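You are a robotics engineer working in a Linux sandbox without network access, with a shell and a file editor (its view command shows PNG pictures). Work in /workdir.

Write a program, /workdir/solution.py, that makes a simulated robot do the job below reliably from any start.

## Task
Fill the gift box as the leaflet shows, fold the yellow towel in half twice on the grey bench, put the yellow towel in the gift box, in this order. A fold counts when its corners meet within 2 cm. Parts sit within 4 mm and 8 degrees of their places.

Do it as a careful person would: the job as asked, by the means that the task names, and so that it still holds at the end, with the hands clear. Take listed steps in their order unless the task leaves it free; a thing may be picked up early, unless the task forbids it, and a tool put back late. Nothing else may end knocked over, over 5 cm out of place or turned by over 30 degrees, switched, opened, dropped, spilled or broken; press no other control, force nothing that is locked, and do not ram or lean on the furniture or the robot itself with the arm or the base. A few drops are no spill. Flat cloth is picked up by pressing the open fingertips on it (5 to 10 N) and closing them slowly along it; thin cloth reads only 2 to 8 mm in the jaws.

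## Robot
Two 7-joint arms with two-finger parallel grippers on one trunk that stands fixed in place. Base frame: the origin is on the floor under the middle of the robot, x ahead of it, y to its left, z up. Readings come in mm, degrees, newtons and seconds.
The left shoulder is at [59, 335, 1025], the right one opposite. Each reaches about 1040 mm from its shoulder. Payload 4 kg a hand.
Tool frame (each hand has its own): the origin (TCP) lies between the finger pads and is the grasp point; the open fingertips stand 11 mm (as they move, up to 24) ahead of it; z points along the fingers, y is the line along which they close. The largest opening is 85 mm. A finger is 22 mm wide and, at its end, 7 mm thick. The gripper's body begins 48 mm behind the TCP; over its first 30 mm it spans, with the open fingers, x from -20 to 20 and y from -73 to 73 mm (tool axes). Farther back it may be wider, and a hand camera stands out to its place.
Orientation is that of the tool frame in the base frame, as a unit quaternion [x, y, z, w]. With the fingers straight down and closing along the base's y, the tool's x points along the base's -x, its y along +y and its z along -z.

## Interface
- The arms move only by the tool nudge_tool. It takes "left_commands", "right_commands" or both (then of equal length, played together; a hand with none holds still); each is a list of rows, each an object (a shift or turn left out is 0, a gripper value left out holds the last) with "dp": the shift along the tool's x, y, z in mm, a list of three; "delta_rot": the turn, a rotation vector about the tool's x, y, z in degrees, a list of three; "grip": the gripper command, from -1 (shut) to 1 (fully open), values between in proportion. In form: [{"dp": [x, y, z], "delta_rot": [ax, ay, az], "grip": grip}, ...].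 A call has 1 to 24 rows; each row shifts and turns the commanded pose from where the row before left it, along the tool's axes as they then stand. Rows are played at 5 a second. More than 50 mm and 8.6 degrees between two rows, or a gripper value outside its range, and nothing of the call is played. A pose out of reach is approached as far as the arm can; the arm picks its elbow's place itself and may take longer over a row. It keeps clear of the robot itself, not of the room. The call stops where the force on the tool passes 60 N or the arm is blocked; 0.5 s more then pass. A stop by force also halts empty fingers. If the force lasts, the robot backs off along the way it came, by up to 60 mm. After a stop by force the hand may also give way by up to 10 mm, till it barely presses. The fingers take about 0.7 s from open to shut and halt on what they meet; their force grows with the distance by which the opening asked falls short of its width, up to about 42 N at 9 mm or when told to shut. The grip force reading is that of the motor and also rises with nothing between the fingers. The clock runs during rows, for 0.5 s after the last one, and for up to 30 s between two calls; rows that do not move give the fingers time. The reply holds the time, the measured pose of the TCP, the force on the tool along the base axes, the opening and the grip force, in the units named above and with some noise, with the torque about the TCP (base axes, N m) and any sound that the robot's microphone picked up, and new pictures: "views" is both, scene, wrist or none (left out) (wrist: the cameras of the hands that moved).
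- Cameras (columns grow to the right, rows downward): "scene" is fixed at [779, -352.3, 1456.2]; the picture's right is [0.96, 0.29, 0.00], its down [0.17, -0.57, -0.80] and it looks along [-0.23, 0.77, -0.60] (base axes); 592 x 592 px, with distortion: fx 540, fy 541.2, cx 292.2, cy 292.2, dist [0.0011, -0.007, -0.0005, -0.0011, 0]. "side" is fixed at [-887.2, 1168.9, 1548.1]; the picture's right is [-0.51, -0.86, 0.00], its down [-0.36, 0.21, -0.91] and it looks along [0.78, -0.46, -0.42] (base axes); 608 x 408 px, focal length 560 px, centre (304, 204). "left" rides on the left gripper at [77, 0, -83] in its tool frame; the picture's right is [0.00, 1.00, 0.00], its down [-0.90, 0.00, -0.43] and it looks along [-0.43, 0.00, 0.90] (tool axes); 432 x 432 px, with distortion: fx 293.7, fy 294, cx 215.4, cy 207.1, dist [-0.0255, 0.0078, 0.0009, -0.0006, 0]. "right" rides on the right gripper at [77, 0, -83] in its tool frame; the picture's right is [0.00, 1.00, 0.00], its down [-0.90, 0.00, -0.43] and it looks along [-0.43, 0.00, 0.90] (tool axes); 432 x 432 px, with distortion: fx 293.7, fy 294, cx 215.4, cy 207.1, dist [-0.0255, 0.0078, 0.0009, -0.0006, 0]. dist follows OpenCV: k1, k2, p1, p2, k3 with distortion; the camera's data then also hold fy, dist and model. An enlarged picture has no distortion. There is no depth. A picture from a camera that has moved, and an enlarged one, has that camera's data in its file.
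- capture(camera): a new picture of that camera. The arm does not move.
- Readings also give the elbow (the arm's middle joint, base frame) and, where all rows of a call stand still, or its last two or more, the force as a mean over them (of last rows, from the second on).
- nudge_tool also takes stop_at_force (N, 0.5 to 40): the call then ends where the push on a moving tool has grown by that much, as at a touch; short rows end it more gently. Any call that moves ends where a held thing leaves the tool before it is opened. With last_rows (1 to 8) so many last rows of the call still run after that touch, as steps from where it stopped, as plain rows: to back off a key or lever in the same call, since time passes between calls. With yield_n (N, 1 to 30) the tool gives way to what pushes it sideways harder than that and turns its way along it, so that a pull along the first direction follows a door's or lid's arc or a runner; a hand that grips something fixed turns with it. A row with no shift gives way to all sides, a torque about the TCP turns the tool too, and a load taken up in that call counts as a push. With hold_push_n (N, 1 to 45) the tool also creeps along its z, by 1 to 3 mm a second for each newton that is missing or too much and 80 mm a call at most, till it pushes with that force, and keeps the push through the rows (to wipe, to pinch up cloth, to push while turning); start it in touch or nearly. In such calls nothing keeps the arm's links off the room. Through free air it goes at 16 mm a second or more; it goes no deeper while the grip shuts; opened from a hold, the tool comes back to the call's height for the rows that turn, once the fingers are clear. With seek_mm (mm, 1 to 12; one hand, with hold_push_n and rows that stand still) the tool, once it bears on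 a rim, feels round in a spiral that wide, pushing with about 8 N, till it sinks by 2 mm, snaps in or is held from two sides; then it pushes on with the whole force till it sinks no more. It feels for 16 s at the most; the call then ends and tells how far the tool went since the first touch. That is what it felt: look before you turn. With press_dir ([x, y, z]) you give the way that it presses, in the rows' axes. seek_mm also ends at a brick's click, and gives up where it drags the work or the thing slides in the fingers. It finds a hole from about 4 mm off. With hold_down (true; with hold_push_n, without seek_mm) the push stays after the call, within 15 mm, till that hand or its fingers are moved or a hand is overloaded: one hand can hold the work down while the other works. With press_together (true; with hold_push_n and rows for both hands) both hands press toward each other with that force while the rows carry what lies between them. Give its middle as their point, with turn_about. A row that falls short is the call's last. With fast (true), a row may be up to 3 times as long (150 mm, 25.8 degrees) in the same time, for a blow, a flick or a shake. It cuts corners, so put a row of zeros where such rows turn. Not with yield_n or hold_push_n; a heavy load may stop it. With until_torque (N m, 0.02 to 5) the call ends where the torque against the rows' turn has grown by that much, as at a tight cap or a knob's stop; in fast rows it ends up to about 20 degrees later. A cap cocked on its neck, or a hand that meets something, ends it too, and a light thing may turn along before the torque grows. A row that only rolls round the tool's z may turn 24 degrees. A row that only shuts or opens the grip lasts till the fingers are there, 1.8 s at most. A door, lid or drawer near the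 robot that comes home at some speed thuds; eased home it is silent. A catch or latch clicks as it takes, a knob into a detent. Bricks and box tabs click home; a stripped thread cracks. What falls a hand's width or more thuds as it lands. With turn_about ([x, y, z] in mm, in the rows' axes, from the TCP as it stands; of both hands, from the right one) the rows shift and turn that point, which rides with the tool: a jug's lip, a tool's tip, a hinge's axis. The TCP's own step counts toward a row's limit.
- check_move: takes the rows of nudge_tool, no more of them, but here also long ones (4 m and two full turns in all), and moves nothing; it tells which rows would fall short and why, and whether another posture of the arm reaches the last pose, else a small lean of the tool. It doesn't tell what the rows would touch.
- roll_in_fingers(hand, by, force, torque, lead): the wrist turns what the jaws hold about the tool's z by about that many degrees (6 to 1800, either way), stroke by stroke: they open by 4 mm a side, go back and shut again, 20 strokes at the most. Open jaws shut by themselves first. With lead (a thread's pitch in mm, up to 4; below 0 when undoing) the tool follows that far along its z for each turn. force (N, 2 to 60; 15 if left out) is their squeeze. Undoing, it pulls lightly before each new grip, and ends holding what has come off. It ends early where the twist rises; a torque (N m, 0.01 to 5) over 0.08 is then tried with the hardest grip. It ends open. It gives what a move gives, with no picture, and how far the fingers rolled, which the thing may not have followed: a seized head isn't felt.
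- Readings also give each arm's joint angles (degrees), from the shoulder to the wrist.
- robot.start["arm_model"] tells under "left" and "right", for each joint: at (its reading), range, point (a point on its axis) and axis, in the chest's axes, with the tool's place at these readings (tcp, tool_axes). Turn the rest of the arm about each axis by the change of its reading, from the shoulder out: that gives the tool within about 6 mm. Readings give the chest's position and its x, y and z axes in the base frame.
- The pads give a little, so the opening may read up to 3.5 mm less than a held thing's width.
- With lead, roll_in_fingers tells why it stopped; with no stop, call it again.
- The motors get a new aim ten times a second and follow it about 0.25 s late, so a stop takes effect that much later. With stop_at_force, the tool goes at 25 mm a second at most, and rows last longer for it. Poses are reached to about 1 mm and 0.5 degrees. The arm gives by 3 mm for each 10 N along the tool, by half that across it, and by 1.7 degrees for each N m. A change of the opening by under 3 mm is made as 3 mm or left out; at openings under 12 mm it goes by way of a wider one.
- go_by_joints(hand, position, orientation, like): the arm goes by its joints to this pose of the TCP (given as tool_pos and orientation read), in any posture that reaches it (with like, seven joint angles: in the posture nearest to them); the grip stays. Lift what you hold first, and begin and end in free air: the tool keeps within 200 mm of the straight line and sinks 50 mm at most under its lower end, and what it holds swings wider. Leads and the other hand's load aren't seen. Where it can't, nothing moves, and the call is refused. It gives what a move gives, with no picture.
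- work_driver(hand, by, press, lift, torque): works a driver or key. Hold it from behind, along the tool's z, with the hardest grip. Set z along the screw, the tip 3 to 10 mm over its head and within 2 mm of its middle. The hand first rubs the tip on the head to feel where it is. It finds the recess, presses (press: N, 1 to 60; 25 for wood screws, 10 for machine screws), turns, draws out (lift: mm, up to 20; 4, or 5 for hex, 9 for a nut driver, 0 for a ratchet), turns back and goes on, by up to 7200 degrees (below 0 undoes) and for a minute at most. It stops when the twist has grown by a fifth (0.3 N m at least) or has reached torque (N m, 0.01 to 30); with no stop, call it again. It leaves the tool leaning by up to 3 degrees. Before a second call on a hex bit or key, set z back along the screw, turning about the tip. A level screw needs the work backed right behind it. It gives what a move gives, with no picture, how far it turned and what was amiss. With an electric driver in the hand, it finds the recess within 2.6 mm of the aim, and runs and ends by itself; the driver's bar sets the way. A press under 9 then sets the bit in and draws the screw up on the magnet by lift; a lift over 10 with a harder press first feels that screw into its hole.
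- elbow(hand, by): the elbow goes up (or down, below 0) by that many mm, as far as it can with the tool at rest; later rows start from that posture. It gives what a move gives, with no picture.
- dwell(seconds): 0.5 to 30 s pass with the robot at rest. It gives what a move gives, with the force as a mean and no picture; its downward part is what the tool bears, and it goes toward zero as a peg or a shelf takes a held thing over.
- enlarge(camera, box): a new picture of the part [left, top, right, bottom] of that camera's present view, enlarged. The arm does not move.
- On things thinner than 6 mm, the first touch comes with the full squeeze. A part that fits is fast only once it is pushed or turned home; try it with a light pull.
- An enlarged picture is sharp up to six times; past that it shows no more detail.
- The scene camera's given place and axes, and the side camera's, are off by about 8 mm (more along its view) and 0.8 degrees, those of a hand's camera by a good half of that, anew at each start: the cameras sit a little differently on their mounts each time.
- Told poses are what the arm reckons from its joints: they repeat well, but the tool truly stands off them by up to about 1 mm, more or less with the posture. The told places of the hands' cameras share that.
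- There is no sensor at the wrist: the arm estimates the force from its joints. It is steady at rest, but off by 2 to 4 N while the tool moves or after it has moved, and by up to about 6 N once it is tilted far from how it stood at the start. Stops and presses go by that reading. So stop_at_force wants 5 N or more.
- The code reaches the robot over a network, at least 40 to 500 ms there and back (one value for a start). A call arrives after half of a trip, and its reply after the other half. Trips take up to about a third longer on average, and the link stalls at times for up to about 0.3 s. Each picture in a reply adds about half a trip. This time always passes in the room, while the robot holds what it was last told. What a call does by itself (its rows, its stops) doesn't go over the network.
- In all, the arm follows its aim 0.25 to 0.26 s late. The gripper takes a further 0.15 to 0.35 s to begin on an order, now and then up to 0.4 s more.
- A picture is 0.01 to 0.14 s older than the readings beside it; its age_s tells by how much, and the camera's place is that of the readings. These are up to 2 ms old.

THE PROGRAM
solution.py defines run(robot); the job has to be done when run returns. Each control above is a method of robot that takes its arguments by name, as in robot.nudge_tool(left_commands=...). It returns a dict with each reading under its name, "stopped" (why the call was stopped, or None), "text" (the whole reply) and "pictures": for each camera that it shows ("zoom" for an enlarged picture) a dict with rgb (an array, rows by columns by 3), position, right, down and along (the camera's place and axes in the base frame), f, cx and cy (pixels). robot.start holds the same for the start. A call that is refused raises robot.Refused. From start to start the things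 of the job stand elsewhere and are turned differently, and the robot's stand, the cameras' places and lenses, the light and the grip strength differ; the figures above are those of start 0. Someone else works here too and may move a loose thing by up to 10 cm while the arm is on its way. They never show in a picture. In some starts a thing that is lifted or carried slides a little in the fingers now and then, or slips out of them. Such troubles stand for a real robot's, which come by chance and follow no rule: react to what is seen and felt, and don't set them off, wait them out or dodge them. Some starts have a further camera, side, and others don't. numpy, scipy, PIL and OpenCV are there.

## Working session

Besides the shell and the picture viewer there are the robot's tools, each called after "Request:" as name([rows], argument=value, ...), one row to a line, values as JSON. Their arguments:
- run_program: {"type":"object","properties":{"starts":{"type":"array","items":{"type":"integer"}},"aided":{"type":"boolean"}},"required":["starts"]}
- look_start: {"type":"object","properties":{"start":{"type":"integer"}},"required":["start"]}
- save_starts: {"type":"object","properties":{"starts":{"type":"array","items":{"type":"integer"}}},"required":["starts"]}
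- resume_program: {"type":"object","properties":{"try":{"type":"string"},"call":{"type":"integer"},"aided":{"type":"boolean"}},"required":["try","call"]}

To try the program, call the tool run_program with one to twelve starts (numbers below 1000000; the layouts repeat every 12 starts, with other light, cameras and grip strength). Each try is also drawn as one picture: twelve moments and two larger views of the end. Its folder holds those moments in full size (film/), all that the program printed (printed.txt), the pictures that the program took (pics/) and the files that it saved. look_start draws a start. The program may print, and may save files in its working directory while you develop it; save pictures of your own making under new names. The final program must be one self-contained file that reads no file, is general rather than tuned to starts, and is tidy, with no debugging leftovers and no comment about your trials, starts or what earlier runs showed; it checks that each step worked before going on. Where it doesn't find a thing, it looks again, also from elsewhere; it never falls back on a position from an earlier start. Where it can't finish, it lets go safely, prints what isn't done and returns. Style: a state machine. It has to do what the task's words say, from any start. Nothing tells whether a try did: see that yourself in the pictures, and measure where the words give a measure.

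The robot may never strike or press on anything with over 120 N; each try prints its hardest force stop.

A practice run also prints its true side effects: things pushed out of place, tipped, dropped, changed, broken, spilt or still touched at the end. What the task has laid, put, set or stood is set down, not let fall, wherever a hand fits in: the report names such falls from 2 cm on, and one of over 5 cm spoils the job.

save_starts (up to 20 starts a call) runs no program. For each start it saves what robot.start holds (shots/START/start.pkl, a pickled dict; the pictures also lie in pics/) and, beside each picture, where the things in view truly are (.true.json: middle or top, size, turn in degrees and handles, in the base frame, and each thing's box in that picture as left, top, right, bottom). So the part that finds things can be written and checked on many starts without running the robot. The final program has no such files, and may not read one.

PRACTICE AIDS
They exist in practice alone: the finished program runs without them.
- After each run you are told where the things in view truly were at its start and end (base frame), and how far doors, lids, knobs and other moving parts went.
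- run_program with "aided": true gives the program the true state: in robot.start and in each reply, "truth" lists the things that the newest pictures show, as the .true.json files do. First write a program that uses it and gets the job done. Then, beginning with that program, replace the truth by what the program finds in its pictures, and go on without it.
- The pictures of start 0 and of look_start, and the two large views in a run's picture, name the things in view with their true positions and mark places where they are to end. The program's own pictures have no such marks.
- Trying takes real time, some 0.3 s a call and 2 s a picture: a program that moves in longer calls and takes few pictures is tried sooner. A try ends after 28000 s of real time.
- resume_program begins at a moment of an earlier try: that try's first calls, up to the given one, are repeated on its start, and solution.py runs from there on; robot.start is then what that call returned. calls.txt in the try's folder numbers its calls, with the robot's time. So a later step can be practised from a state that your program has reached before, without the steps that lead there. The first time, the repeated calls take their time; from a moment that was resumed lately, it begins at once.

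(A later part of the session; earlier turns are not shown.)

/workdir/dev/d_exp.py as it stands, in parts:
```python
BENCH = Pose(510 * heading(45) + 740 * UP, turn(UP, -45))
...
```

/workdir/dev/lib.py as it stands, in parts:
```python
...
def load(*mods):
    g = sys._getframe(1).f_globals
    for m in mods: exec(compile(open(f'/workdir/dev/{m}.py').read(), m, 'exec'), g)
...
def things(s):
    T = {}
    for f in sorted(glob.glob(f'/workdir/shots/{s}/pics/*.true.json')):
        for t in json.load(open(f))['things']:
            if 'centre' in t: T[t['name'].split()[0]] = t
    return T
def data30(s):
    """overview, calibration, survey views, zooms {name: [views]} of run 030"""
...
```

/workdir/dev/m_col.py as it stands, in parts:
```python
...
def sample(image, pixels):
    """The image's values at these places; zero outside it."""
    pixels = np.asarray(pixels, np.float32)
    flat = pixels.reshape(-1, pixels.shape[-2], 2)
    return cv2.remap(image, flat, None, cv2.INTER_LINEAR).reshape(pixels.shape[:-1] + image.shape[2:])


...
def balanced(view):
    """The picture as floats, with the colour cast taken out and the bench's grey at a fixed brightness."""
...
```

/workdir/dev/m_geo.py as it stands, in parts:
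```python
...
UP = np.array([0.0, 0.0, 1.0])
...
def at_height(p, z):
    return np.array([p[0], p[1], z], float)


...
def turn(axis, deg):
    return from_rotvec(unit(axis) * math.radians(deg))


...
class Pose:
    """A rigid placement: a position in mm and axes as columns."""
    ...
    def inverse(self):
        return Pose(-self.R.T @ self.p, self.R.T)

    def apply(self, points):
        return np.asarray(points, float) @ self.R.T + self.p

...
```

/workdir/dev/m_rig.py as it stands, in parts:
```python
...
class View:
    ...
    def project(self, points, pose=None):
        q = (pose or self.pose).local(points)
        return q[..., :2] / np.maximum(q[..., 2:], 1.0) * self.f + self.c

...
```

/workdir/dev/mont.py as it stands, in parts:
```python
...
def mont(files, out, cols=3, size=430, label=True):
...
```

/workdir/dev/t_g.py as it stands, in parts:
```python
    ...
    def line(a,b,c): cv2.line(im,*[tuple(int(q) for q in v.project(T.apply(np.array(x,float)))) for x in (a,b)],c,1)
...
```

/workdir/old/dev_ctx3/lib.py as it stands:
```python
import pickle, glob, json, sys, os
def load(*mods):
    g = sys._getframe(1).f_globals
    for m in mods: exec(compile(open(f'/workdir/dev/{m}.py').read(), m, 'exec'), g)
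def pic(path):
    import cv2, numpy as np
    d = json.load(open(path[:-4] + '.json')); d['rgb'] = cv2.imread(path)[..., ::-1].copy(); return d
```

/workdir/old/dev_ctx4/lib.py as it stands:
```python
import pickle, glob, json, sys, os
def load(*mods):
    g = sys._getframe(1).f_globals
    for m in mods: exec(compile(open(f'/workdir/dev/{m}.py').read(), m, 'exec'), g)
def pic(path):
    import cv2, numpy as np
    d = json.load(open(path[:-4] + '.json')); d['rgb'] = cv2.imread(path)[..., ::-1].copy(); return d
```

```bash
cd /workdir/dev; cat m_out.py m_cloth.py e23.py
```

```text
# ---------------------------------------------------------------- seeing the towel

SHORT, LONG = 280.0, 420.0


def towel_mask(view):
    r, g, b = np.moveaxis(balanced(view), 2, 0)
    depth, hue = (g - b) / (g + 15), (g - b) / np.maximum(r - b, 1.0)
    sure = (depth > 0.5) & (hue > 0.55) & (hue < 1.4)
    likely = sure | ((depth > 0.2) & (hue > 0.68) & (hue < 1.4))
    likely |= (depth > 0.17) & (hue > 0.55) & (hue < 1.4) & (ndimage.distance_transform_edt(~ndimage.binary_opening(likely)) < 6)
    labels, n = ndimage.label(cv2.morphologyEx(likely.astype(np.uint8), cv2.MORPH_OPEN, np.ones((3, 3))))
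    votes = np.bincount(labels[sure & (labels > 0)], minlength=2)
    if votes.max() < 60:
        raise Trouble("the towel is not in view")
    return ndimage.binary_fill_holes(labels == votes.argmax())


def contour(mask):
    return max(cv2.findContours(mask.astype(np.uint8), cv2.RETR_EXTERNAL, cv2.CHAIN_APPROX_NONE)[0], key=len)[:, 0].astype(float)


def resample(points, step):
    closed = np.vstack([points, points[:1]])
    s = np.concatenate([[0], np.cumsum(np.linalg.norm(np.diff(closed, axis=0), axis=1))])
    t = np.arange(0, s[-1], step)
    return np.column_stack([np.interp(t, s, closed[:, i]) for i in range(points.shape[1])])


def outline(view, z):
    points = view.on_level(ndimage.gaussian_filter1d(contour(towel_mask(view)), 1.2, axis=0, mode="wrap"), z)
    if cv2.contourArea(points[:, :2].astype(np.float32), oriented=True) < 0:
        points = points[::-1]
    return resample(points, 2.0)


class Tip:
    """A convex corner of an outline, with the two edges that leave it."""

    def __init__(self, ring, i):
        self.edges, self.runs, self.paths, middles, self.bend = [], [], [], [], 0.0
        for way in (1, -1):
            path = ring[(i + way * np.arange(min(170, len(ring) // 2))) % len(ring)]
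            near = path[3:17]
            d = np.linalg.svd(near - near.mean(axis=0))[2][0]
            d = d * np.sign(d @ (near[-1] - near[0]))
            self.bend = max(self.bend, np.abs((near - near.mean(axis=0)) @ np.cross(UP, d)).max())
            n = 17
            while n < len(path):
                chord = unit(path[n] - path[3])
                if np.abs((path[3:n] - path[3]) @ np.cross(UP, chord)).max() > 2.0 + 0.05 * n:
                    break
                n += 1
            self.edges.append(d), self.runs.append(2.0 * max(n - 3, 10)), self.paths.append(path), middles.append(near.mean(axis=0))
        self.angle = angle_between(*self.edges)
        t = np.linalg.lstsq(np.column_stack([self.edges[0], -self.edges[1]]), middles[1] - middles[0], rcond=None)[0]
        self.p = middles[0] + t[0] * self.edges[0]
        self.blunt = norm(self.p - ring[i])
        if self.blunt > 5:
            self.p = ring[i]
        self.inward = unit(unit(self.paths[0][14] - self.p) + unit(self.paths[1][14] - self.p))
        self.flaw = abs(self.angle - 90) / 12 + max(0, self.blunt - 2.5) / 2 + max(0, self.bend - 0.8) / 1.0


def tips(ring):
    ahead, behind = unit(np.roll(ring, -8, axis=0) - ring), unit(ring - np.roll(ring, 8, axis=0))
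    bend = np.degrees(np.arctan2(np.cross(behind, ahead)[:, 2], (behind * ahead).sum(axis=1)))
    peaks = np.flatnonzero((bend == ndimage.maximum_filter1d(bend, 13, mode="wrap")) & (bend > 45))
    return [Tip(ring, i) for i in peaks]


def near_end(ring):
    """The tips at the left and the right end of the side of the outline that faces the robot."""
    front = [t for t in tips(ring) if t.p[1] < ring[:, 1].min() + 110]
    if not front:
        return None, None
    return min(front, key=lambda t: 0.7 * t.p[1] + t.p[0]), min(front, key=lambda t: 0.7 * t.p[1] - t.p[0])


def near_hem(ring):
    """The ends of a whole short hem that lies flat and faces the robot, or None."""
    a, b = near_end(ring)
    if a is None or not SHORT - 20 < norm(b.p - a.p) < SHORT + 25:
        return None
    hem = Pose(a.p, turn(UP, azimuth(b.p - a.p)))
    x, y, _ = hem.local(ring).T
    front = (x > 20) & (x < SHORT - 20) & (y < 50)
    sides = [(y > 15) & (y < 80) & (np.abs(x - end) < 60) for end in (0, SHORT)]
    if min(side.sum() for side in sides) < 15 or np.ptp(y[front]) > 14 or max(np.ptp(x[side]) for side in sides) > 20:
        return None
    slope, start = np.polyfit(x[front], y[front], 1)
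    ends = [np.median(x[side & (y < 45)]) for side in sides]
    return [hem.apply([end, start + slope * end, 0]) for end in ends] if abs(ends[1] - ends[0] - SHORT) < 14 else None


class Oblong:
    """The rectangle that fits an outline: its frame at the near left corner, its size, and how well it is filled."""

    def __init__(self, ring):
        flat = ring[:, :2].astype(np.float32)
        R = turn(UP, (cv2.minAreaRect(flat)[2] + 45) % 90 - 45)
        for _ in range(2):
            local = ring @ R
            low, high = local.min(axis=0), local.max(axis=0)
            inner = (local > low + 0.12 * (high - low)) & (local < high - 0.12 * (high - low))
            lower = local < (low + high) / 2
            sides = [[local[inner[:, 1 - i] & (lower[:, i] == first)] for first in (True, False)] for i in (0, 1)]
            slopes = [np.polyfit(side[:, 1 - i], side[:, i], 1)[0] * (1 if i else -1) for i in (0, 1) for side in sides[i]]
            R, fitted = R @ turn(UP, math.degrees(np.median(slopes))), R
        low, high = ([np.median(sides[i][k][:, i]) for i in (0, 1)] for k in (0, 1))
        self.frame, self.size = Pose(fitted @ [*low, 0.0], fitted), np.subtract(high, low)
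        self.overall = np.ptp(local[:, :2], axis=0)
        self.fill = cv2.contourArea(flat) / self.overall.prod()


# ---------------------------------------------------------------- handling the towel

ALONG, AWAY = heading(0), heading(90)
SINGLE_LAYER = 6.2
PARKED = Pose([260.0, -230.0, 280.0], tool_down(100, 10))


def finger_reach(opening):
    """How far the fingertips stand ahead of the tool's origin."""
    return 24 - 13 * (opening / 85) ** 2.6


def fingertip(R):
    """The lowest edge of the shut fingertips, in the tool's frame."""
    return np.array([np.clip(-63 * R[2, 0], -11, 11), 0.0, 24.0])


def touching(arm, touch, R, about=None, span=708.0):
    """The pose with the fingertips at `touch`, leaned from R about the axis no more than the arm's reach demands."""
    about = np.cross(level(touch - arm.kin.shoulder), UP) if about is None else about
    for lean in sorted(range(-85, 86), key=abs):
        leaned = turn(about, lean) @ R
        pose = Pose(touch - leaned @ fingertip(leaned), leaned)
        if leaned[2, 2] < 0 and 258 < arm.kin.span(pose) < span:
            return pose
    raise Trouble(f"the {arm.name} hand cannot reach the towel")


class Pinch:
    """Where and how a hand takes up cloth: the pose at the touch, the opening, and its drift per mm of closing."""

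    def __init__(self, pose, opening, drift=np.zeros(3), clear=20.0):
        self.pose, self.opening, self.drift, self.clear = pose, opening, drift, clear

    @classmethod
    def at_corner(cls, arm, tip, camera_side, lean=0.0):
        R = tool_down(camera_side, lean)
        pose = touching(arm, at_height(tip.p + 16 * tip.inward, 0), R, R[:, 1], 712)
        return cls(pose, 48.0, R[:, 1] * np.clip(1.41 * R[:, 1] @ tip.inward, -1, 1) * 0.42, 22.0 if tip.flaw < 1 else 45.0)

    @classmethod
    def across(cls, arm, edge, inward, R, about, bite=38.0, drift=0.0, clear=20.0):
        """One finger comes down beside the edge, the other one `bite` inside it."""
        pose = touching(arm, at_height(edge + inward * (bite - 12) / 2, 0), R, about, 718)
        return cls(pose, bite + 12, inward * drift, clear)


class Cloth:
    """Both hands' work on the towel, in the free lane between the board and the box."""

    def __init__(self, rig, board_edge, box_edge):
        self.rig, self.left, self.right = rig, rig.left, rig.right
        self.bounds = board_edge, box_edge
        self.lane = Pose([min(max(box_edge - 200, board_edge + 150, -10), box_edge - 165), 0.0, 0.0])

    def spot(self, x, y, z):
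        return self.lane.apply([x, y, z])

    def grasp(self, arm):
        return arm.pose.apply(fingertip(arm.pose.R))

    def apart(self):
        return norm(self.grasp(self.left) - self.grasp(self.right))

    def holding(self, *arms):
        if any(arm.width < 1.3 for arm in arms):
            raise Trouble("the towel slipped from the fingers")

    def stand_by(self):
        """The right hand waits before the bench with the front of the lane in its camera's view."""
        pose = Pose(self.spot(175, -60, 170), tool_down(135, 38))
        if self.right.misses(pose):
            self.rig.travel(self.right, pose, opening=50.0)

    def survey(self, x=0.0, y=110.0, z=4.0):
        self.rig.travel(self.left, Pose(self.spot(x, y, 300), tool_down(90, 18)), opening=85.0)
        return outline(self.rig.look("left"), z)

    def make_room(self):
        self.rig.travel(self.left, Pose(self.spot(-280, 130, 280), tool_down(90, 10)))

    def pinch(self, pinches, push=7.0):
        rig = self.rig
        for arm, pinch in pinches.items():
            rig.travel(arm, pinch.pose.shifted((pinch.clear + 55) * UP), [pinch.pose], opening=pinch.opening)
        rig.go({arm: [pinch.pose.shifted(pinch.clear * UP)] for arm, pinch in pinches.items()})
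        rows = {}
        for arm, pinch in pinches.items():
            rig.move({arm: [pinch.pose.backed(finger_reach(pinch.opening) - 24).shifted(-3 * UP)]}, speed=25, stop_at_force=5)
            openings = [*np.linspace(pinch.opening, 12, 7), 0.0]
            rows[f"{arm.name}_commands"] = [
                {"grip": grip_command(b), "dp": (pinch.pose.R.T @ pinch.drift * (a - max(b, 6)) + [0, 0, 0.01]).tolist()}
                for a, b in zip(openings, openings[1:])] + [{}] * 3
        rig.call("nudge_tool", **rows, hold_push_n=push)
        for arm in pinches:
            arm.opening = 0.0
            note('PINCH', arm.name, 'w', arm.width, self.grasp(arm).round(), 'lean', angle_between(arm.pose.R[:, 2], -UP), near_corner(rig, self.grasp(arm)))  #D
        self.holding(*pinches)

    def let_go(self, *arms):
        self.rig.grip(arms, 50.0)
        self.withdraw(*arms)

    def withdraw(self, *arms):
        self.rig.move({arm: [arm.pose.backed(45).shifted(15 * UP), arm.pose.backed(70).shifted(60 * UP)] for arm in arms})

    def two_hands(self, frame, left_x, right_x, way, speed=180.0, facing=40.0):
        """Both hands carry the towel through (y, z, left lean, right lean), their cameras turned inward by `facing`."""
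        ahead, axis = azimuth(frame.R[:, 1]), frame.R[:, 0]
        left = [touching(self.left, frame.apply([left_x, y, z]), tool_down(ahead - facing, lean, ahead), axis) for y, z, lean, _ in way]
        right = [touching(self.right, frame.apply([right_x, y, z]), tool_down(ahead + facing, lean, ahead), axis, 712) for y, z, _, lean in way]
        self.rig.go({self.left: left, self.right: right}, speed=speed)
        self.holding(self.left, self.right)

    def set_down(self):
        """Lowers whatever the hands hold into the lane and lets go."""
        held = [arm for arm in (self.left, self.right) if arm.opening == 0 and arm.width > 1.3]
        for arm in (self.left, self.right):
            if arm not in held and arm.pose.p[2] < 140:
                self.let_go(arm)
        if self.right not in held:
            self.stand_by()
        if held:
            if self.left not in held:
                self.make_room()
            ways = {}
            for arm in held:
                x = 0 if len(held) == 1 else 90 if arm is self.right else -90
                high = max(self.grasp(arm)[2], 60)
                ways[arm] = [touching(arm, self.spot(x, y, z), tool_down(90)) for y, z in ((100, high), (190, 45))]
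            self.rig.move(ways, speed=150.0)
            self.let_go(*held)

    # Opening out

    def free_tips(self, ring):
        return [t for t in tips(ring) if -10 < t.p[1] < 335 and t.angle < 150 and self.bounds[0] + 5 < t.p[0] < self.bounds[1] - 30]

    def tell(self, found):  #D
        held = self.grasp(self.right)  #D
        note('TIPS', ' '.join(f'({t.p[0]:.0f},{t.p[1]:.0f} f{t.flaw:.1f} d{norm(t.p - held):.0f} {near_corner(self.rig, t.p)})' for t in found))  #D

    def pinch_left(self, tip, low=20.0, high=160.0, lean=0.0):
        side = np.clip(wrap(azimuth(tip.inward) - 90) + 90, low, high)
        return {self.left: Pinch.at_corner(self.left, tip, side, lean)}

    def pinch_right(self, tip):
        outward = azimuth(tip.p - self.right.kin.shoulder)
        return {self.right: Pinch.at_corner(self.right, tip, outward + np.clip(wrap(azimuth(tip.inward) - outward), -2, 18))}

    def pinch_top(self, ring):
        R = tool_down(90)
        return {self.left: Pinch(touching(self.left, at_height(ring.mean(axis=0), 0), R, R[:, 1]), 42.0, clear=55.0)}

    def one_hand(self, way, speed=200.0):
        """The left hand carries the towel along the lane through (y, z)."""
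        self.rig.go({self.left: [touching(self.left, self.spot(-15, y, z), tool_down(60, 8, 90)) for y, z in way]}, speed=speed)
        self.holding(self.left)

    def wipe_end(self, short):
        """The left hand draws the hanging towel over the bench's edge, so that its lowest corner trails; returns that tip."""
        self.rig.go({self.left: [self.left.pose.shifted(130 * UP)]})
        self.one_hand([(130, 400), (60, 520), (-70, 520), (-70, 170)], 240.0)
        note('HANG', corners(self.rig).round())  #D
        for stage in [(150, 130), (200, 170), (255, 200), (335, 200)][0 if short else 1:]:
            self.one_hand([stage], 160.0)
            ring = outline(self.rig.look("right"), 4.0)
            if ring[:, 1].min() > 12:
                break
        found = [t for t in self.free_tips(ring) if t.p[1] < min(ring[:, 1].min() + 30, 185)]
        self.tell(found)  #D
        if not found:
            raise Trouble("no end of the towel lies free")
        return min(found, key=lambda t: t.p[1] + 5 * min(t.flaw, 4))

    def stretch(self):
        """Lifts the towel in both hands and draws them apart until it pulls; returns how far apart they are."""
        self.rig.go({arm: [arm.pose.shifted(60 * UP)] for arm in (self.left, self.right) if arm.pose.p[2] < 150})
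        width = max(self.apart(), 190.0)
        self.two_hands(self.lane, 140 - width, 140, [(110, 300, 0, 40), (60, 440, 5, 38)])
        if width < 450:
            away = self.left.pose.shifted((455 - width) * -ALONG)
            why = self.rig.move({self.left: [away]}, speed=24.0, stop_at_force=5)
            note('TAUT', width, self.apart(), why and why[:7], self.left.width, self.right.width, corners(self.rig).round())  #D
            if why:
                self.rig.move({self.left: [self.left.pose.shifted(8 * ALONG)]})
        self.holding(self.left, self.right)
        return self.apart()

    def lay_wide(self, width):
        """Wipes the stretched towel over the bench's edge, lays its hanging corners in front and frees the left hand."""
        depth = np.interp(width, [300, 455], [330, 215])
        self.two_hands(self.lane, 160 - width, 160, [(-65, 400, 0, 25), (-65, depth - 70, 0, 15)], 200.0)
        self.two_hands(self.lane, 160 - width, 160, [(170, depth - 80, 0, 40), (235, depth - 145, 0, 45)], 150.0)
        self.rig.go({self.left: [touching(self.left, self.spot(max(180 - width, -170), 265, 55), tool_down(60))]}, speed=150.0)
        self.let_go(self.left)

    def next_corner(self):
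        """The corner that shares a short hem with the one in the right hand, if it lies free."""
        held = self.grasp(self.right)
        found = [t for t in self.free_tips(self.survey(-20)) if t.p[1] < held[1] - 50]
        self.tell(found)  #D
        found = [t for t in found if 170 < norm(t.p - held) < SHORT + 5 and t.p[0] < held[0] - 70 and t.flaw < 2.5]
        return min(found, key=lambda t: t.flaw, default=None)

    def lay_aside(self):
        self.rig.go({self.right: [touching(self.right, self.spot(120, 230, 45), tool_down(120))]})
        self.let_go(self.right)

    def lay_flat(self, width):
        """Wipes the towel, held by a short hem, over the bench's edge and lays it down with the other hem in front."""
        half = width / 2
        self.two_hands(self.lane, -half, half, [(-60, 440, 15, 35), (-60, 290, 10, 25), (90, 255, 15, 35), (235, 215, 20, 55),
                                                (270, 155, 20, 62), (230, 135, 15, 55), (185, 85, 5, 45), (170, 35, 0, 42)], 150.0)
        self.let_go(self.left, self.right)

    def slide(self, spot, shift):
        """The left hand's shut fingertips press on the towel and draw it over the bench."""
        arm, R = self.left, tool_down(90)
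        pose = touching(arm, at_height(spot, 0), R)
        self.rig.travel(arm, pose.shifted(60 * UP), [pose], opening=20.0)
        self.rig.go({arm: [pose.shifted(35 * UP)]})
        self.rig.move({arm: [pose.shifted(-3 * UP)]}, speed=25.0, stop_at_force=5)
        self.rig.move({arm: [arm.pose.shifted(shift)]}, speed=50.0, hold_push_n=4)
        self.rig.move({arm: [arm.pose.shifted(70 * UP)]})

    # Folding

    def lower_hem(self, expected):
        """The frame at the middle of the hem that lies on the bench, from its left corner as the left hand's camera sees it."""
        corner = expected.apply([-SHORT / 2, 0, 0])
        found = [t for t in tips(outline(self.rig.look("left"), 4.0)) if norm(level(t.p - corner)) < 55 and t.flaw < 3]
        if not found:
            raise Trouble("the towel's lower hem is not where it was laid")
        tip = min(found, key=lambda t: t.flaw)
        hem = tip.paths[0][4:int(min(tip.runs[0], 120) / 2)]
        along = np.linalg.svd(hem - hem.mean(axis=0))[2][0]
        along = unit(level(along * np.sign(along[0])))
        return Pose(at_height(tip.p + along * SHORT / 2, 0), turn(UP, azimuth(along)))

    def fold_once(self, a, b):
        """Takes the near hem by its ends a and b, lays the other hem in front and folds the first one down on it."""
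        along = unit(level(b - a))
        inward = np.cross(UP, along)
        ahead = azimuth(inward)
        self.pinch({self.left: Pinch.across(self.left, a + 14 * along, inward, tool_down(ahead - 90, 2, ahead), inward),
                    self.right: Pinch.across(self.right, b - 14 * along, inward, tool_down(ahead + 90, 2, ahead), along)})
        if max(self.left.width, self.right.width) > SINGLE_LAYER + 0.6:
            raise Trouble("the near edge of the towel is not a single layer")
        half = self.apart() / 2
        self.two_hands(self.lane, -half, half, [(50, 50, 0, 10), (50, 200, 0, 30), (10, 400, 15, 35), (-60, 400, 15, 25)], 200.0, 90.0)
        self.two_hands(self.lane, -half, half, [(-60, 270, 10, 15), (90, 235, 20, 35), (242, 225, 30, 60), (270, 150, 30, 65),
                                                (205, 160, 25, 55), (170, 145, 15, 45), (125, 105, 0, 35)], 150.0, 90.0)
        hem = self.lower_hem(Pose(self.spot(0, 20, 0)))
        note('HEM', hem.apply([[-140, 0, 0], [140, 0, 0]])[:, :2].round(), corners(self.rig).round())  #D
        self.two_hands(hem, -half - 8, half - 8, [(65, 60, 0, 25), (38, 24, 0, 20)], 110.0, 90.0)
        self.slip_out([self.left, self.right], hem.R @ [0, -20, 12], 50.0)

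    def slip_out(self, arms, shift, opening):
        """Opens the fingers while they move off the cloth's edge, and lifts them."""
        self.rig.move({arm: [arm.pose.shifted(shift * [0.4, 0.4, 0.25]), arm.pose.shifted(shift)] for arm in arms}, speed=40.0, opening=opening)
        self.rig.move({arm: [arm.pose.shifted(40 * UP), arm.pose.shifted(40 * UP).backed(55)] for arm in arms})

    def fold_again(self, sheet):
        """Takes the right edge of the folded towel in both hands and lays it on the left one."""
        frame, (width, length) = sheet.frame, sheet.size
        inward, ahead = -frame.R[:, 0], frame.R[:, 1]

        def axes(tilt, lean):
            return turn(frame.R[:, 0], lean) @ tool_down(azimuth(ahead), tilt, azimuth(inward))

        far, near = frame.apply([width, length - 24, 0]), frame.apply([width, 14, 0])
        self.pinch({self.left: Pinch.across(self.left, far, inward, axes(7, 0), inward, drift=0.5),
                    self.right: Pinch.across(self.right, near, inward, axes(7, 20), inward, drift=0.5)})
        half = width / 2
        shy = np.clip(-0.2 * (frame.p[0] + 140), 0, 10)
        way = [(45, 25, 5, 5, 25), (80, 70, 0, 0, 30), (half, half - 38, 0, 5, 33), (half + 45, 75, 0, 10 + shy, 32), (width - 52, 42, 0, 15 + shy, 30)]
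        self.rig.go({self.left: [touching(self.left, far + d * inward + z * UP, axes(tilt, 0), inward) for d, z, tilt, _, _ in way],
                     self.right: [touching(self.right, near + d * inward + z * UP, axes(tilt, lean), inward, 716) for d, z, _, tilt, lean in way]},
                    speed=100.0)
        self.holding(self.left, self.right)
        self.slip_out([self.left, self.right], 45 * inward + 5 * UP, 55.0)

    def carry(self, stack, bay):
        """Takes the folded towel by its open end and lays it along the box's bay, given as the frame of its floor."""
        arm, width = self.left, stack.size[0]
        self.rig.travel(self.right, PARKED)
        inward, grip = stack.frame.R[:, 1], 0.42 * width
        ahead = azimuth(inward)
        self.pinch({arm: Pinch.across(arm, stack.frame.apply([grip, 0, 0]), inward, tool_down(ahead - 90, 16, ahead), inward,
                                      bite=48.0, drift=0.5, clear=32.0)}, push=8.0)
        skew = 90 - angle_between(arm.pose.R[:, 0], UP)
        start = self.grasp(arm)
        self.rig.go({arm: [touching(arm, start + [0, 0, z] + d * inward, turn(inward, -skew) @ tool_down(ahead - 90, tilt, ahead), inward)
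                           for d, z, tilt in ((15, 45, 10), (70, 150, 5), (120, 260, 0))]}, speed=110.0)
        self.holding(arm)
        note('LIFTED', arm.width, skew, corners(self.rig).round())  #D
        if bay.R[:, 1] @ (bay.p - arm.kin.shoulder) < 0:
            bay = Pose(bay.p, bay.R @ turn(UP, 180))
        ahead = azimuth(bay.R[:, 1])
        way = [touching(arm, bay.apply([grip - width / 2, y, z]), tool_down(ahead - 90, tilt, ahead), span=716)
               for y, z, tilt in ((95, 290, 0), (105, 185, 0), (70, 150, 0), (5, 100, 0), (-35, 62, 3), (-52, 32, 5))]
        self.rig.travel(arm, way[0], way[1:])
        self.holding(arm)
        self.rig.go({arm: way[1:2]}, speed=110.0)  #D
        note('OVER', bay.local(corners(self.rig)).round(), angle_between(arm.pose.R[:, 2], -UP)); self.rig.look_at('scene', bay.p + 80 * UP, 220)  #D
        self.rig.go({arm: way[1:]}, speed=110.0)
        self.slip_out([arm], bay.R @ [0, -18, 14], 58.0)
        note('LAID', bay.local(corners(self.rig)).round()); self.rig.look_at('scene', bay.p, 200)  #D
def run(robot):
    rig = Rig(robot, BENCH)
    if 'scene' not in rig.lenses: rig.look('scene')
    s = Cloth(rig, *true_bounds(rig)); note('MIDDLE', s.lane.p[0], np.array(s.bounds))
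    box = truth(rig, 'gift box'); bay = rig.base * Pose(at_height(box['centre'], 744), turn(UP, box['yaw'])) * Pose([49, 0, 0])
    state, rounds = 'open', 0
    while robot.clock < LIMIT + 70 * (state != 'open'):
        try:
            s.stand_by(); ring = s.survey(z=dict(open=4, once=9, twice=14)[state]); note('STATE', state, corners(rig).round())
            if state != 'open':
                o = Oblong(ring); note('OBLONG', o.frame.p, azimuth(o.frame.R[:, 0]), o.size, o.overall, str(round(o.fill, 3)))
                if state == 'once': s.fold_again(o); state = 'twice'; continue
                s.carry(o, bay); return
            hem = near_hem(ring); found = s.free_tips(ring); s.tell(found)
            if hem:
                note('HEM', np.array(hem))
                if hem[1][1] < 42: s.fold_once(*hem); state = 'once'
                else:
                    mid = (hem[0] + hem[1]) / 2; s.slide(mid + 35 * AWAY, level(s.spot(0, 22, 0) - at_height([mid[0], hem[1][1]], 0)))
                continue
            rounds += 1; top = not found or rounds % 4 == 0
            s.pinch(s.pinch_top(ring) if top else s.pinch_left(min(found, key=lambda t: t.flaw)))
            s.pinch(s.pinch_right(s.wipe_end(top)))
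            for turn_ in range(3):
                width = s.stretch()
                if width < SHORT + 5 and turn_: s.lay_flat(width); break
                s.lay_wide(width); tip = s.next_corner() if turn_ < 2 else None
                if tip is None: s.lay_aside(); break
                s.pinch(s.pinch_left(tip, 140, 150, -15))
        except (Trouble, robot.Refused) as e:
            note('TROUBLE', e); s.set_down(); state = 'open'
LIMIT = 170
```

```bash
cd /workdir; ls shots/0 shots/0/pics; python3 -c "
import json
d=json.load(open('shots/0/pics/000_scene.true.json'))
for t in d['things']: print(t)
print({k:v for k,v in d.items() if k!='things'})
"; cat dev/t_d.py dev/fake.py dev/t_f2.py dev/mont.py; ls runs | tail -20
```

```text
shots/0:
pics
start.pkl

shots/0/pics:
000_left.json
000_left.png
000_left.true.json
000_right.json
000_right.png
000_right.true.json
000_scene.json
000_scene.png
000_scene.true.json
000_side.json
000_side.png
000_side.true.json
{'name': 'gift box', 'centre': [738.0, 257.0, 758.0], 'size': [290.0, 270.0, 36.0], 'yaw': 33.0, 'tilt': 0, 'foot_top_z': [740.0, 776.0], 'box': [268, 342, 497, 519]}
{'name': 'orange souvenir cup', 'centre': [350.0, 728.0, 780.0], 'size': [42.0, 41.0, 62.0], 'yaw': -128.0, 'tilt': 0, 'foot_top_z': [749.0, 811.0], 'box': [244, 217, 261, 247]}
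{'name': 'green sticker roll', 'centre': [271.0, 662.0, 772.0], 'size': [43.0, 43.0, 46.0], 'yaw': -164.0, 'tilt': 0, 'foot_top_z': [749.0, 795.0], 'box': [203, 231, 222, 257]}
{'name': 'purple pin box', 'centre': [140.0, 599.0, 755.0], 'size': [40.0, 30.0, 50.0], 'yaw': -57.0, 'tilt': 90, 'foot_top_z': [740.0, 770.0], 'box': [141, 244, 165, 265]}
{'name': 'pink bead box', 'centre': [412.0, 661.0, 770.0], 'size': [44.0, 20.0, 60.0], 'yaw': -128.0, 'tilt': 0, 'foot_top_z': [740.0, 800.0], 'box': [258, 239, 277, 269]}
{'name': 'red face paint stick', 'centre': [474.0, 711.0, 749.0], 'size': [19.0, 19.0, 70.0], 'yaw': 45.0, 'tilt': 90, 'foot_top_z': [736.0, 762.0], 'box': [289, 245, 309, 266]}
{'name': 'blue face paint stick', 'centre': [225.0, 592.0, 784.0], 'size': [19.0, 19.0, 70.0], 'yaw': 169.0, 'tilt': 0, 'foot_top_z': [749.0, 819.0], 'box': [176, 237, 188, 266]}
{'name': 'black face paint stick', 'centre': [307.0, 552.0, 775.0], 'size': [19.0, 19.0, 70.0], 'yaw': -155.0, 'tilt': 0, 'foot_top_z': [740.0, 810.0], 'box': [202, 255, 213, 285]}
{'name': 'teal face paint stick', 'centre': [289.0, 747.0, 784.0], 'size': [19.0, 19.0, 70.0], 'yaw': -62.0, 'tilt': 0, 'foot_top_z': [749.0, 819.0], 'box': [228, 210, 237, 238]}
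{'name': 'yellow towel', 'centre': [533.0, 498.0, 769.0], 'corners': [[490.0, 398.0, 751.0], [619.0, 561.0, 750.0], [575.0, 604.0, 756.0], [445.0, 489.0, 768.0]], 'top_z': 819.0, 'own_corners': [[469.0, 410.0, 744.0], [542.0, 488.0, 742.0], [575.0, 604.0, 756.0], [504.0, 439.0, 800.0]], 'lies_open': 0.16, 'box': [253, 276, 344, 342]}
{'name': 'grey bench', 'top': [912.0, 361.0, 740.0], 'size': [1800.0, 780.0], 'yaw': -45.0}
{'name': 'gift box', 'top': [779.0, 284.0, 744.0], 'size': [182.0, 260.0], 'yaw': 33.0}
{'name': 'keepsake board', 'centre': [308.0, 689.0, 751.0], 'size': [130.0, 270.0, 23.0], 'yaw': -45.0, 'tilt': 0, 'foot_top_z': [740.0, 763.0], 'box': [171, 225, 291, 278]}
{'time_s': 0.0}
from lib import *
import time
load('m_geo','m_kin','m_rig','d_exp','m_col','m_out','m_box'); from mont import mont
base=BENCH.inverse(); M={}; ims=[]
for s in (0,2,4,6,8,9):
    O,C,S,Z=data30(s); t=things(s)['gift']; B0=Pose(at_height(base.apply(t['centre']),0),turn(UP,t['yaw']+45.))
    t0=time.time(); B=find_box(O[1]); t1=time.time(); e=lambda B:f"{(B.p-B0.p).round(1)} {azimuth(B0.R.T@B.R[:,0]):.2f}" if B else None
    B2,n=fit_box(C,B or B0,calibrate=True,reaches=(10,6,3,1.5)); m=C[0].mount; M[s]=m.copy()
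    print(s,e(B),e(B2),n,m[:3].round(1),np.degrees(m[3:]).round(2),f'{t1-t0:.1f} {time.time()-t1:.1f}', [ (lambda r:((r[0].p-B2.p)[:2].round(1).tolist(),r[1]))(fit_box([v],B2,reaches=(2,1.5))) for v in C])
    if s in(0,8): ims+=[v.rgb[...,::-1] for v in O+[C[0],C[1],S[0],S[2]]]
pickle.dump(M,open('mounts030.pkl','wb')); mont(ims,'/workdir/v/a.png',6,260)
"""kinematic stand-in for the robot: checks that the arms can follow the rows"""
from lib import *
load('m_geo','m_kin','m_rig','d_exp','m_out','m_cloth')
def note(*a): pass
class Fake:
    class Refused(Exception): pass
    def __init__(s,n):
        s.start=pickle.load(open(f'/workdir/shots/{n}/start.pkl','rb')); s.r={k:v for k,v in s.start.items()}
        s.r['truth']=json.load(open(f'/workdir/shots/{n}/pics/000_scene.true.json'))['things']; s.start['truth']=s.r['truth']
        s.K={h:Kinematics(s.start['arm_model'][h],Pose(s.start['chest position'])) for h in('left','right')}
        s.P={h:Pose(s.r[h+'_tool_pos'],Rotation.from_quat(s.r[h+'_orientation']).as_matrix()) for h in s.K}; s.t=0; s.tag=''
    def put(s,h,P,q):
        s.P[h]=P; s.r[h+'_tool_pos']=P.p; s.r[h+'_orientation']=Rotation.from_matrix(P.R).as_quat(); s.r[h+'_joint angles']=q; s.r[h+'_width']=5
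    def gap(s):
        A,Bb=[np.vstack([k[0],k[1].backed(60).p]) for k in (s.K[h].skeleton(s.r[h+'_joint angles']) for h in('left','right'))]
        f=lambda X:np.vstack([np.linspace(X[i],X[i+1],12) for i in range(3)])
        return np.linalg.norm(f(A)[:,None]-f(Bb)[None],axis=2).min()
    def nudge_tool(s,left_commands=None,right_commands=None,**kw):
        runs={}
        for h,rows in(('left',left_commands),('right',right_commands)):
            if not rows: continue
            ps=[s.P[h]]
            for r in rows: ps.append(ps[-1]*Pose(r.get('dp',[0,0,0]),from_rotvec(np.radians(r.get('delta_rot',[0,0,0])))))
            f=s.K[h].follow(ps,np.array(s.r[h+'_joint angles']),True)
            if f is None: print('  FAIL',s.tag,h,BENCH.local(ps[-1].p).round(),[int(s.K[h].follow([p]) is not None) for p in ps],np.round(s.r[h+'_joint angles'])); f=(0,[s.K[h].follow([ps[-1]])[1][0]]*len(ps))
            runs[h]=(ps,f[1]); 
        g=1e9;sl=1e9
        for i in range(len(ps)):
            for h,(p,q) in runs.items(): s.put(h,p[i],q[i]); sl=min(sl,s.K[h].slack(q[i]))
            g=min(g,s.gap())
        s.t+=len(ps)*.2+.6
        if g<120 or sl<3: print('  tight',s.tag,'gap',round(g),'slack',round(sl),str({h:(BENCH.local(s.P[h].p).round().astype(int).tolist(),np.round(s.r[h+'_joint angles']).astype(int).tolist()) for h in s.P}).replace(', ',','))
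        return dict(s.r,stopped=None)
    def go_by_joints(s,hand,position,orientation,like):
        print('  swing',s.tag,hand,BENCH.local(position).round(),np.round(like)); s.t+=4
        s.put(hand,Pose(position,Rotation.from_quat(orientation).as_matrix()),np.array(like)); return dict(s.r,stopped=None)
from fake import *
import fake
exec(open(sys.argv[1]).read())
for n in map(int,sys.argv[2:]):
    f=Fake(n); Rig.look=lambda s,c:None; Rig.look_at=lambda *a:None; note=lambda *a:print(*[np.round(x) if isinstance(x,(float,np.ndarray)) else x for x in a]); print('==',n); run(f)
import sys, cv2, numpy as np, glob, os
def mont(files, out, cols=3, size=430, label=True):
    ims=[]
    for f in files:
        im=cv2.imread(f) if isinstance(f,str) else f
        k=size/max(im.shape[:2]); im=cv2.resize(im,None,fx=k,fy=k,interpolation=cv2.INTER_AREA if k<1 else cv2.INTER_CUBIC)
        c=np.zeros((size,size,3),np.uint8); c[:im.shape[0],:im.shape[1]]=im[:size,:size]
        if label and isinstance(f,str):
            p=f.split('/'); t=(p[1] if len(p)>2 else '')+' '+os.path.basename(f)[:-4]
            cv2.putText(c,t,(3,14),0,0.45,(0,0,0),3); cv2.putText(c,t,(3,14),0,0.45,(255,255,255),1)
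        ims.append(c)
    while len(ims)%cols: ims.append(np.zeros_like(ims[0]))
    cv2.imwrite(out,np.vstack([np.hstack(ims[i:i+cols]) for i in range(0,len(ims),cols)]))
if __name__=='__main__':
    mont(sys.argv[3:],'/workdir/v/a.png',int(sys.argv[1]),int(sys.argv[2]))
028_start6
028_start8
029_start0
029_start1
029_start10
029_start11
029_start2
029_start3
029_start4
029_start5
029_start6
029_start7
029_start8
029_start9
030_start0
030_start2
030_start4
030_start6
030_start8
030_start9
```

```bash
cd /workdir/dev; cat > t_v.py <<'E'
from lib import *
load('m_geo','m_kin','m_rig','d_exp','m_col','m_out','m_box'); from mont import mont
ims=[]
for s in (8,2,4):
    O,C,S,Z=data30(s); ims+=[np.clip(balanced(v),0,255).astype(np.uint8)[...,::-1] for v in S]
mont(ims,'/workdir/v/a.png',3,432)
E
python3 t_v.py
```

```text
(no output)
```

View /workdir/v/a.png

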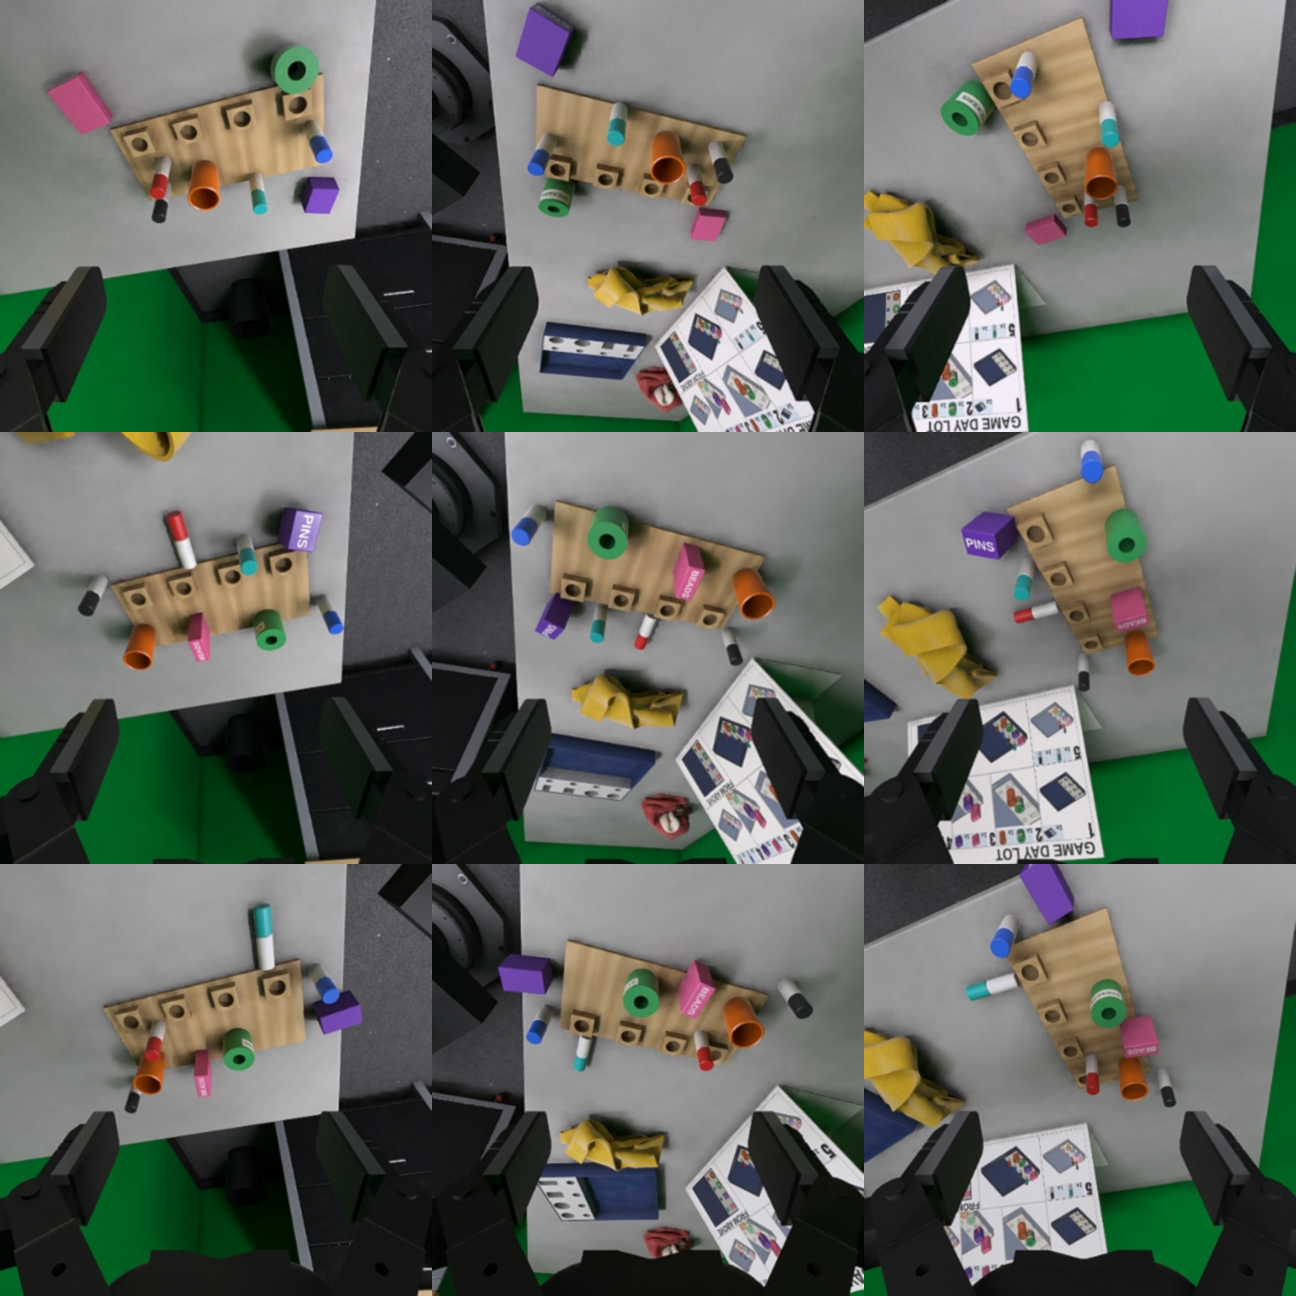

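```bash
cd /workdir/dev; cat > t_v.py <<'E'
from lib import *
load('m_geo','m_kin','m_rig','d_exp','m_col','m_out','m_box'); from mont import mont
M=pickle.load(open('mounts030.pkl','rb')); base=BENCH.inverse(); ims=[]
for s,names in ((2,['red','orange','black','green']),(9,['orange','pink','purple','teal'])):
    O,C,S,Z=data30(s); S[0].mount[:]=M[s]
    for n in names:
        for v in Z[n]: ims.append(np.clip(balanced(v),0,255).astype(np.uint8)[...,::-1])
print(ims[0].shape)
mont(ims,'/workdir/v/a.png',6,250)
ims=[]
for s in (0,9):
    O,C,S,Z=data30(s); S[0].mount[:]=M[s]; t=things(s)['keepsake']; B=Pose(at_height(base.apply(t['centre']),0),turn(UP,t['yaw']+45.)); print(B.p,t)
    y,x=np.meshgrid(np.arange(-150,150,.5),np.arange(-80,80,.5))
    for v in S[:2]:
        im=np.clip(sample(balanced(v),v.project(B.apply(np.dstack([x,y,0*x+23])))),0,255).astype(np.uint8)[...,::-1].copy()
        for k in range(-150,150,10): cv2.line(im,(2*k+300,0),(2*k+300,12 if k%50==0 else 5),(0,0,255),1)
        for k in range(-80,80,10): cv2.line(im,(0,2*k+160),(12 if k%50==0 else 5,2*k+160),(0,0,255),1)
        ims.append(im)
cv2.imwrite('/workdir/v/b.png',np.vstack([np.hstack(ims[:2]),np.hstack(ims[2:])]))
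E
python3 t_v.py
```

```text
(432, 432, 3)
[-269.40768363  194.98546084    0.        ] {'name': 'keepsake board', 'centre': [308.0, 689.0, 751.0], 'size': [130.0, 270.0, 23.0], 'yaw': -45.0, 'tilt': 0, 'foot_top_z': [740.0, 763.0], 'box': [175, 256, 288, 300]}
[-212.83914114  210.54181003    0.        ] {'name': 'keepsake board', 'centre': [359.0, 660.0, 751.0], 'size': [130.0, 270.0, 23.0], 'yaw': -45.0, 'tilt': 0, 'foot_top_z': [740.0, 763.0], 'box': [109, 238, 275, 326]}
```

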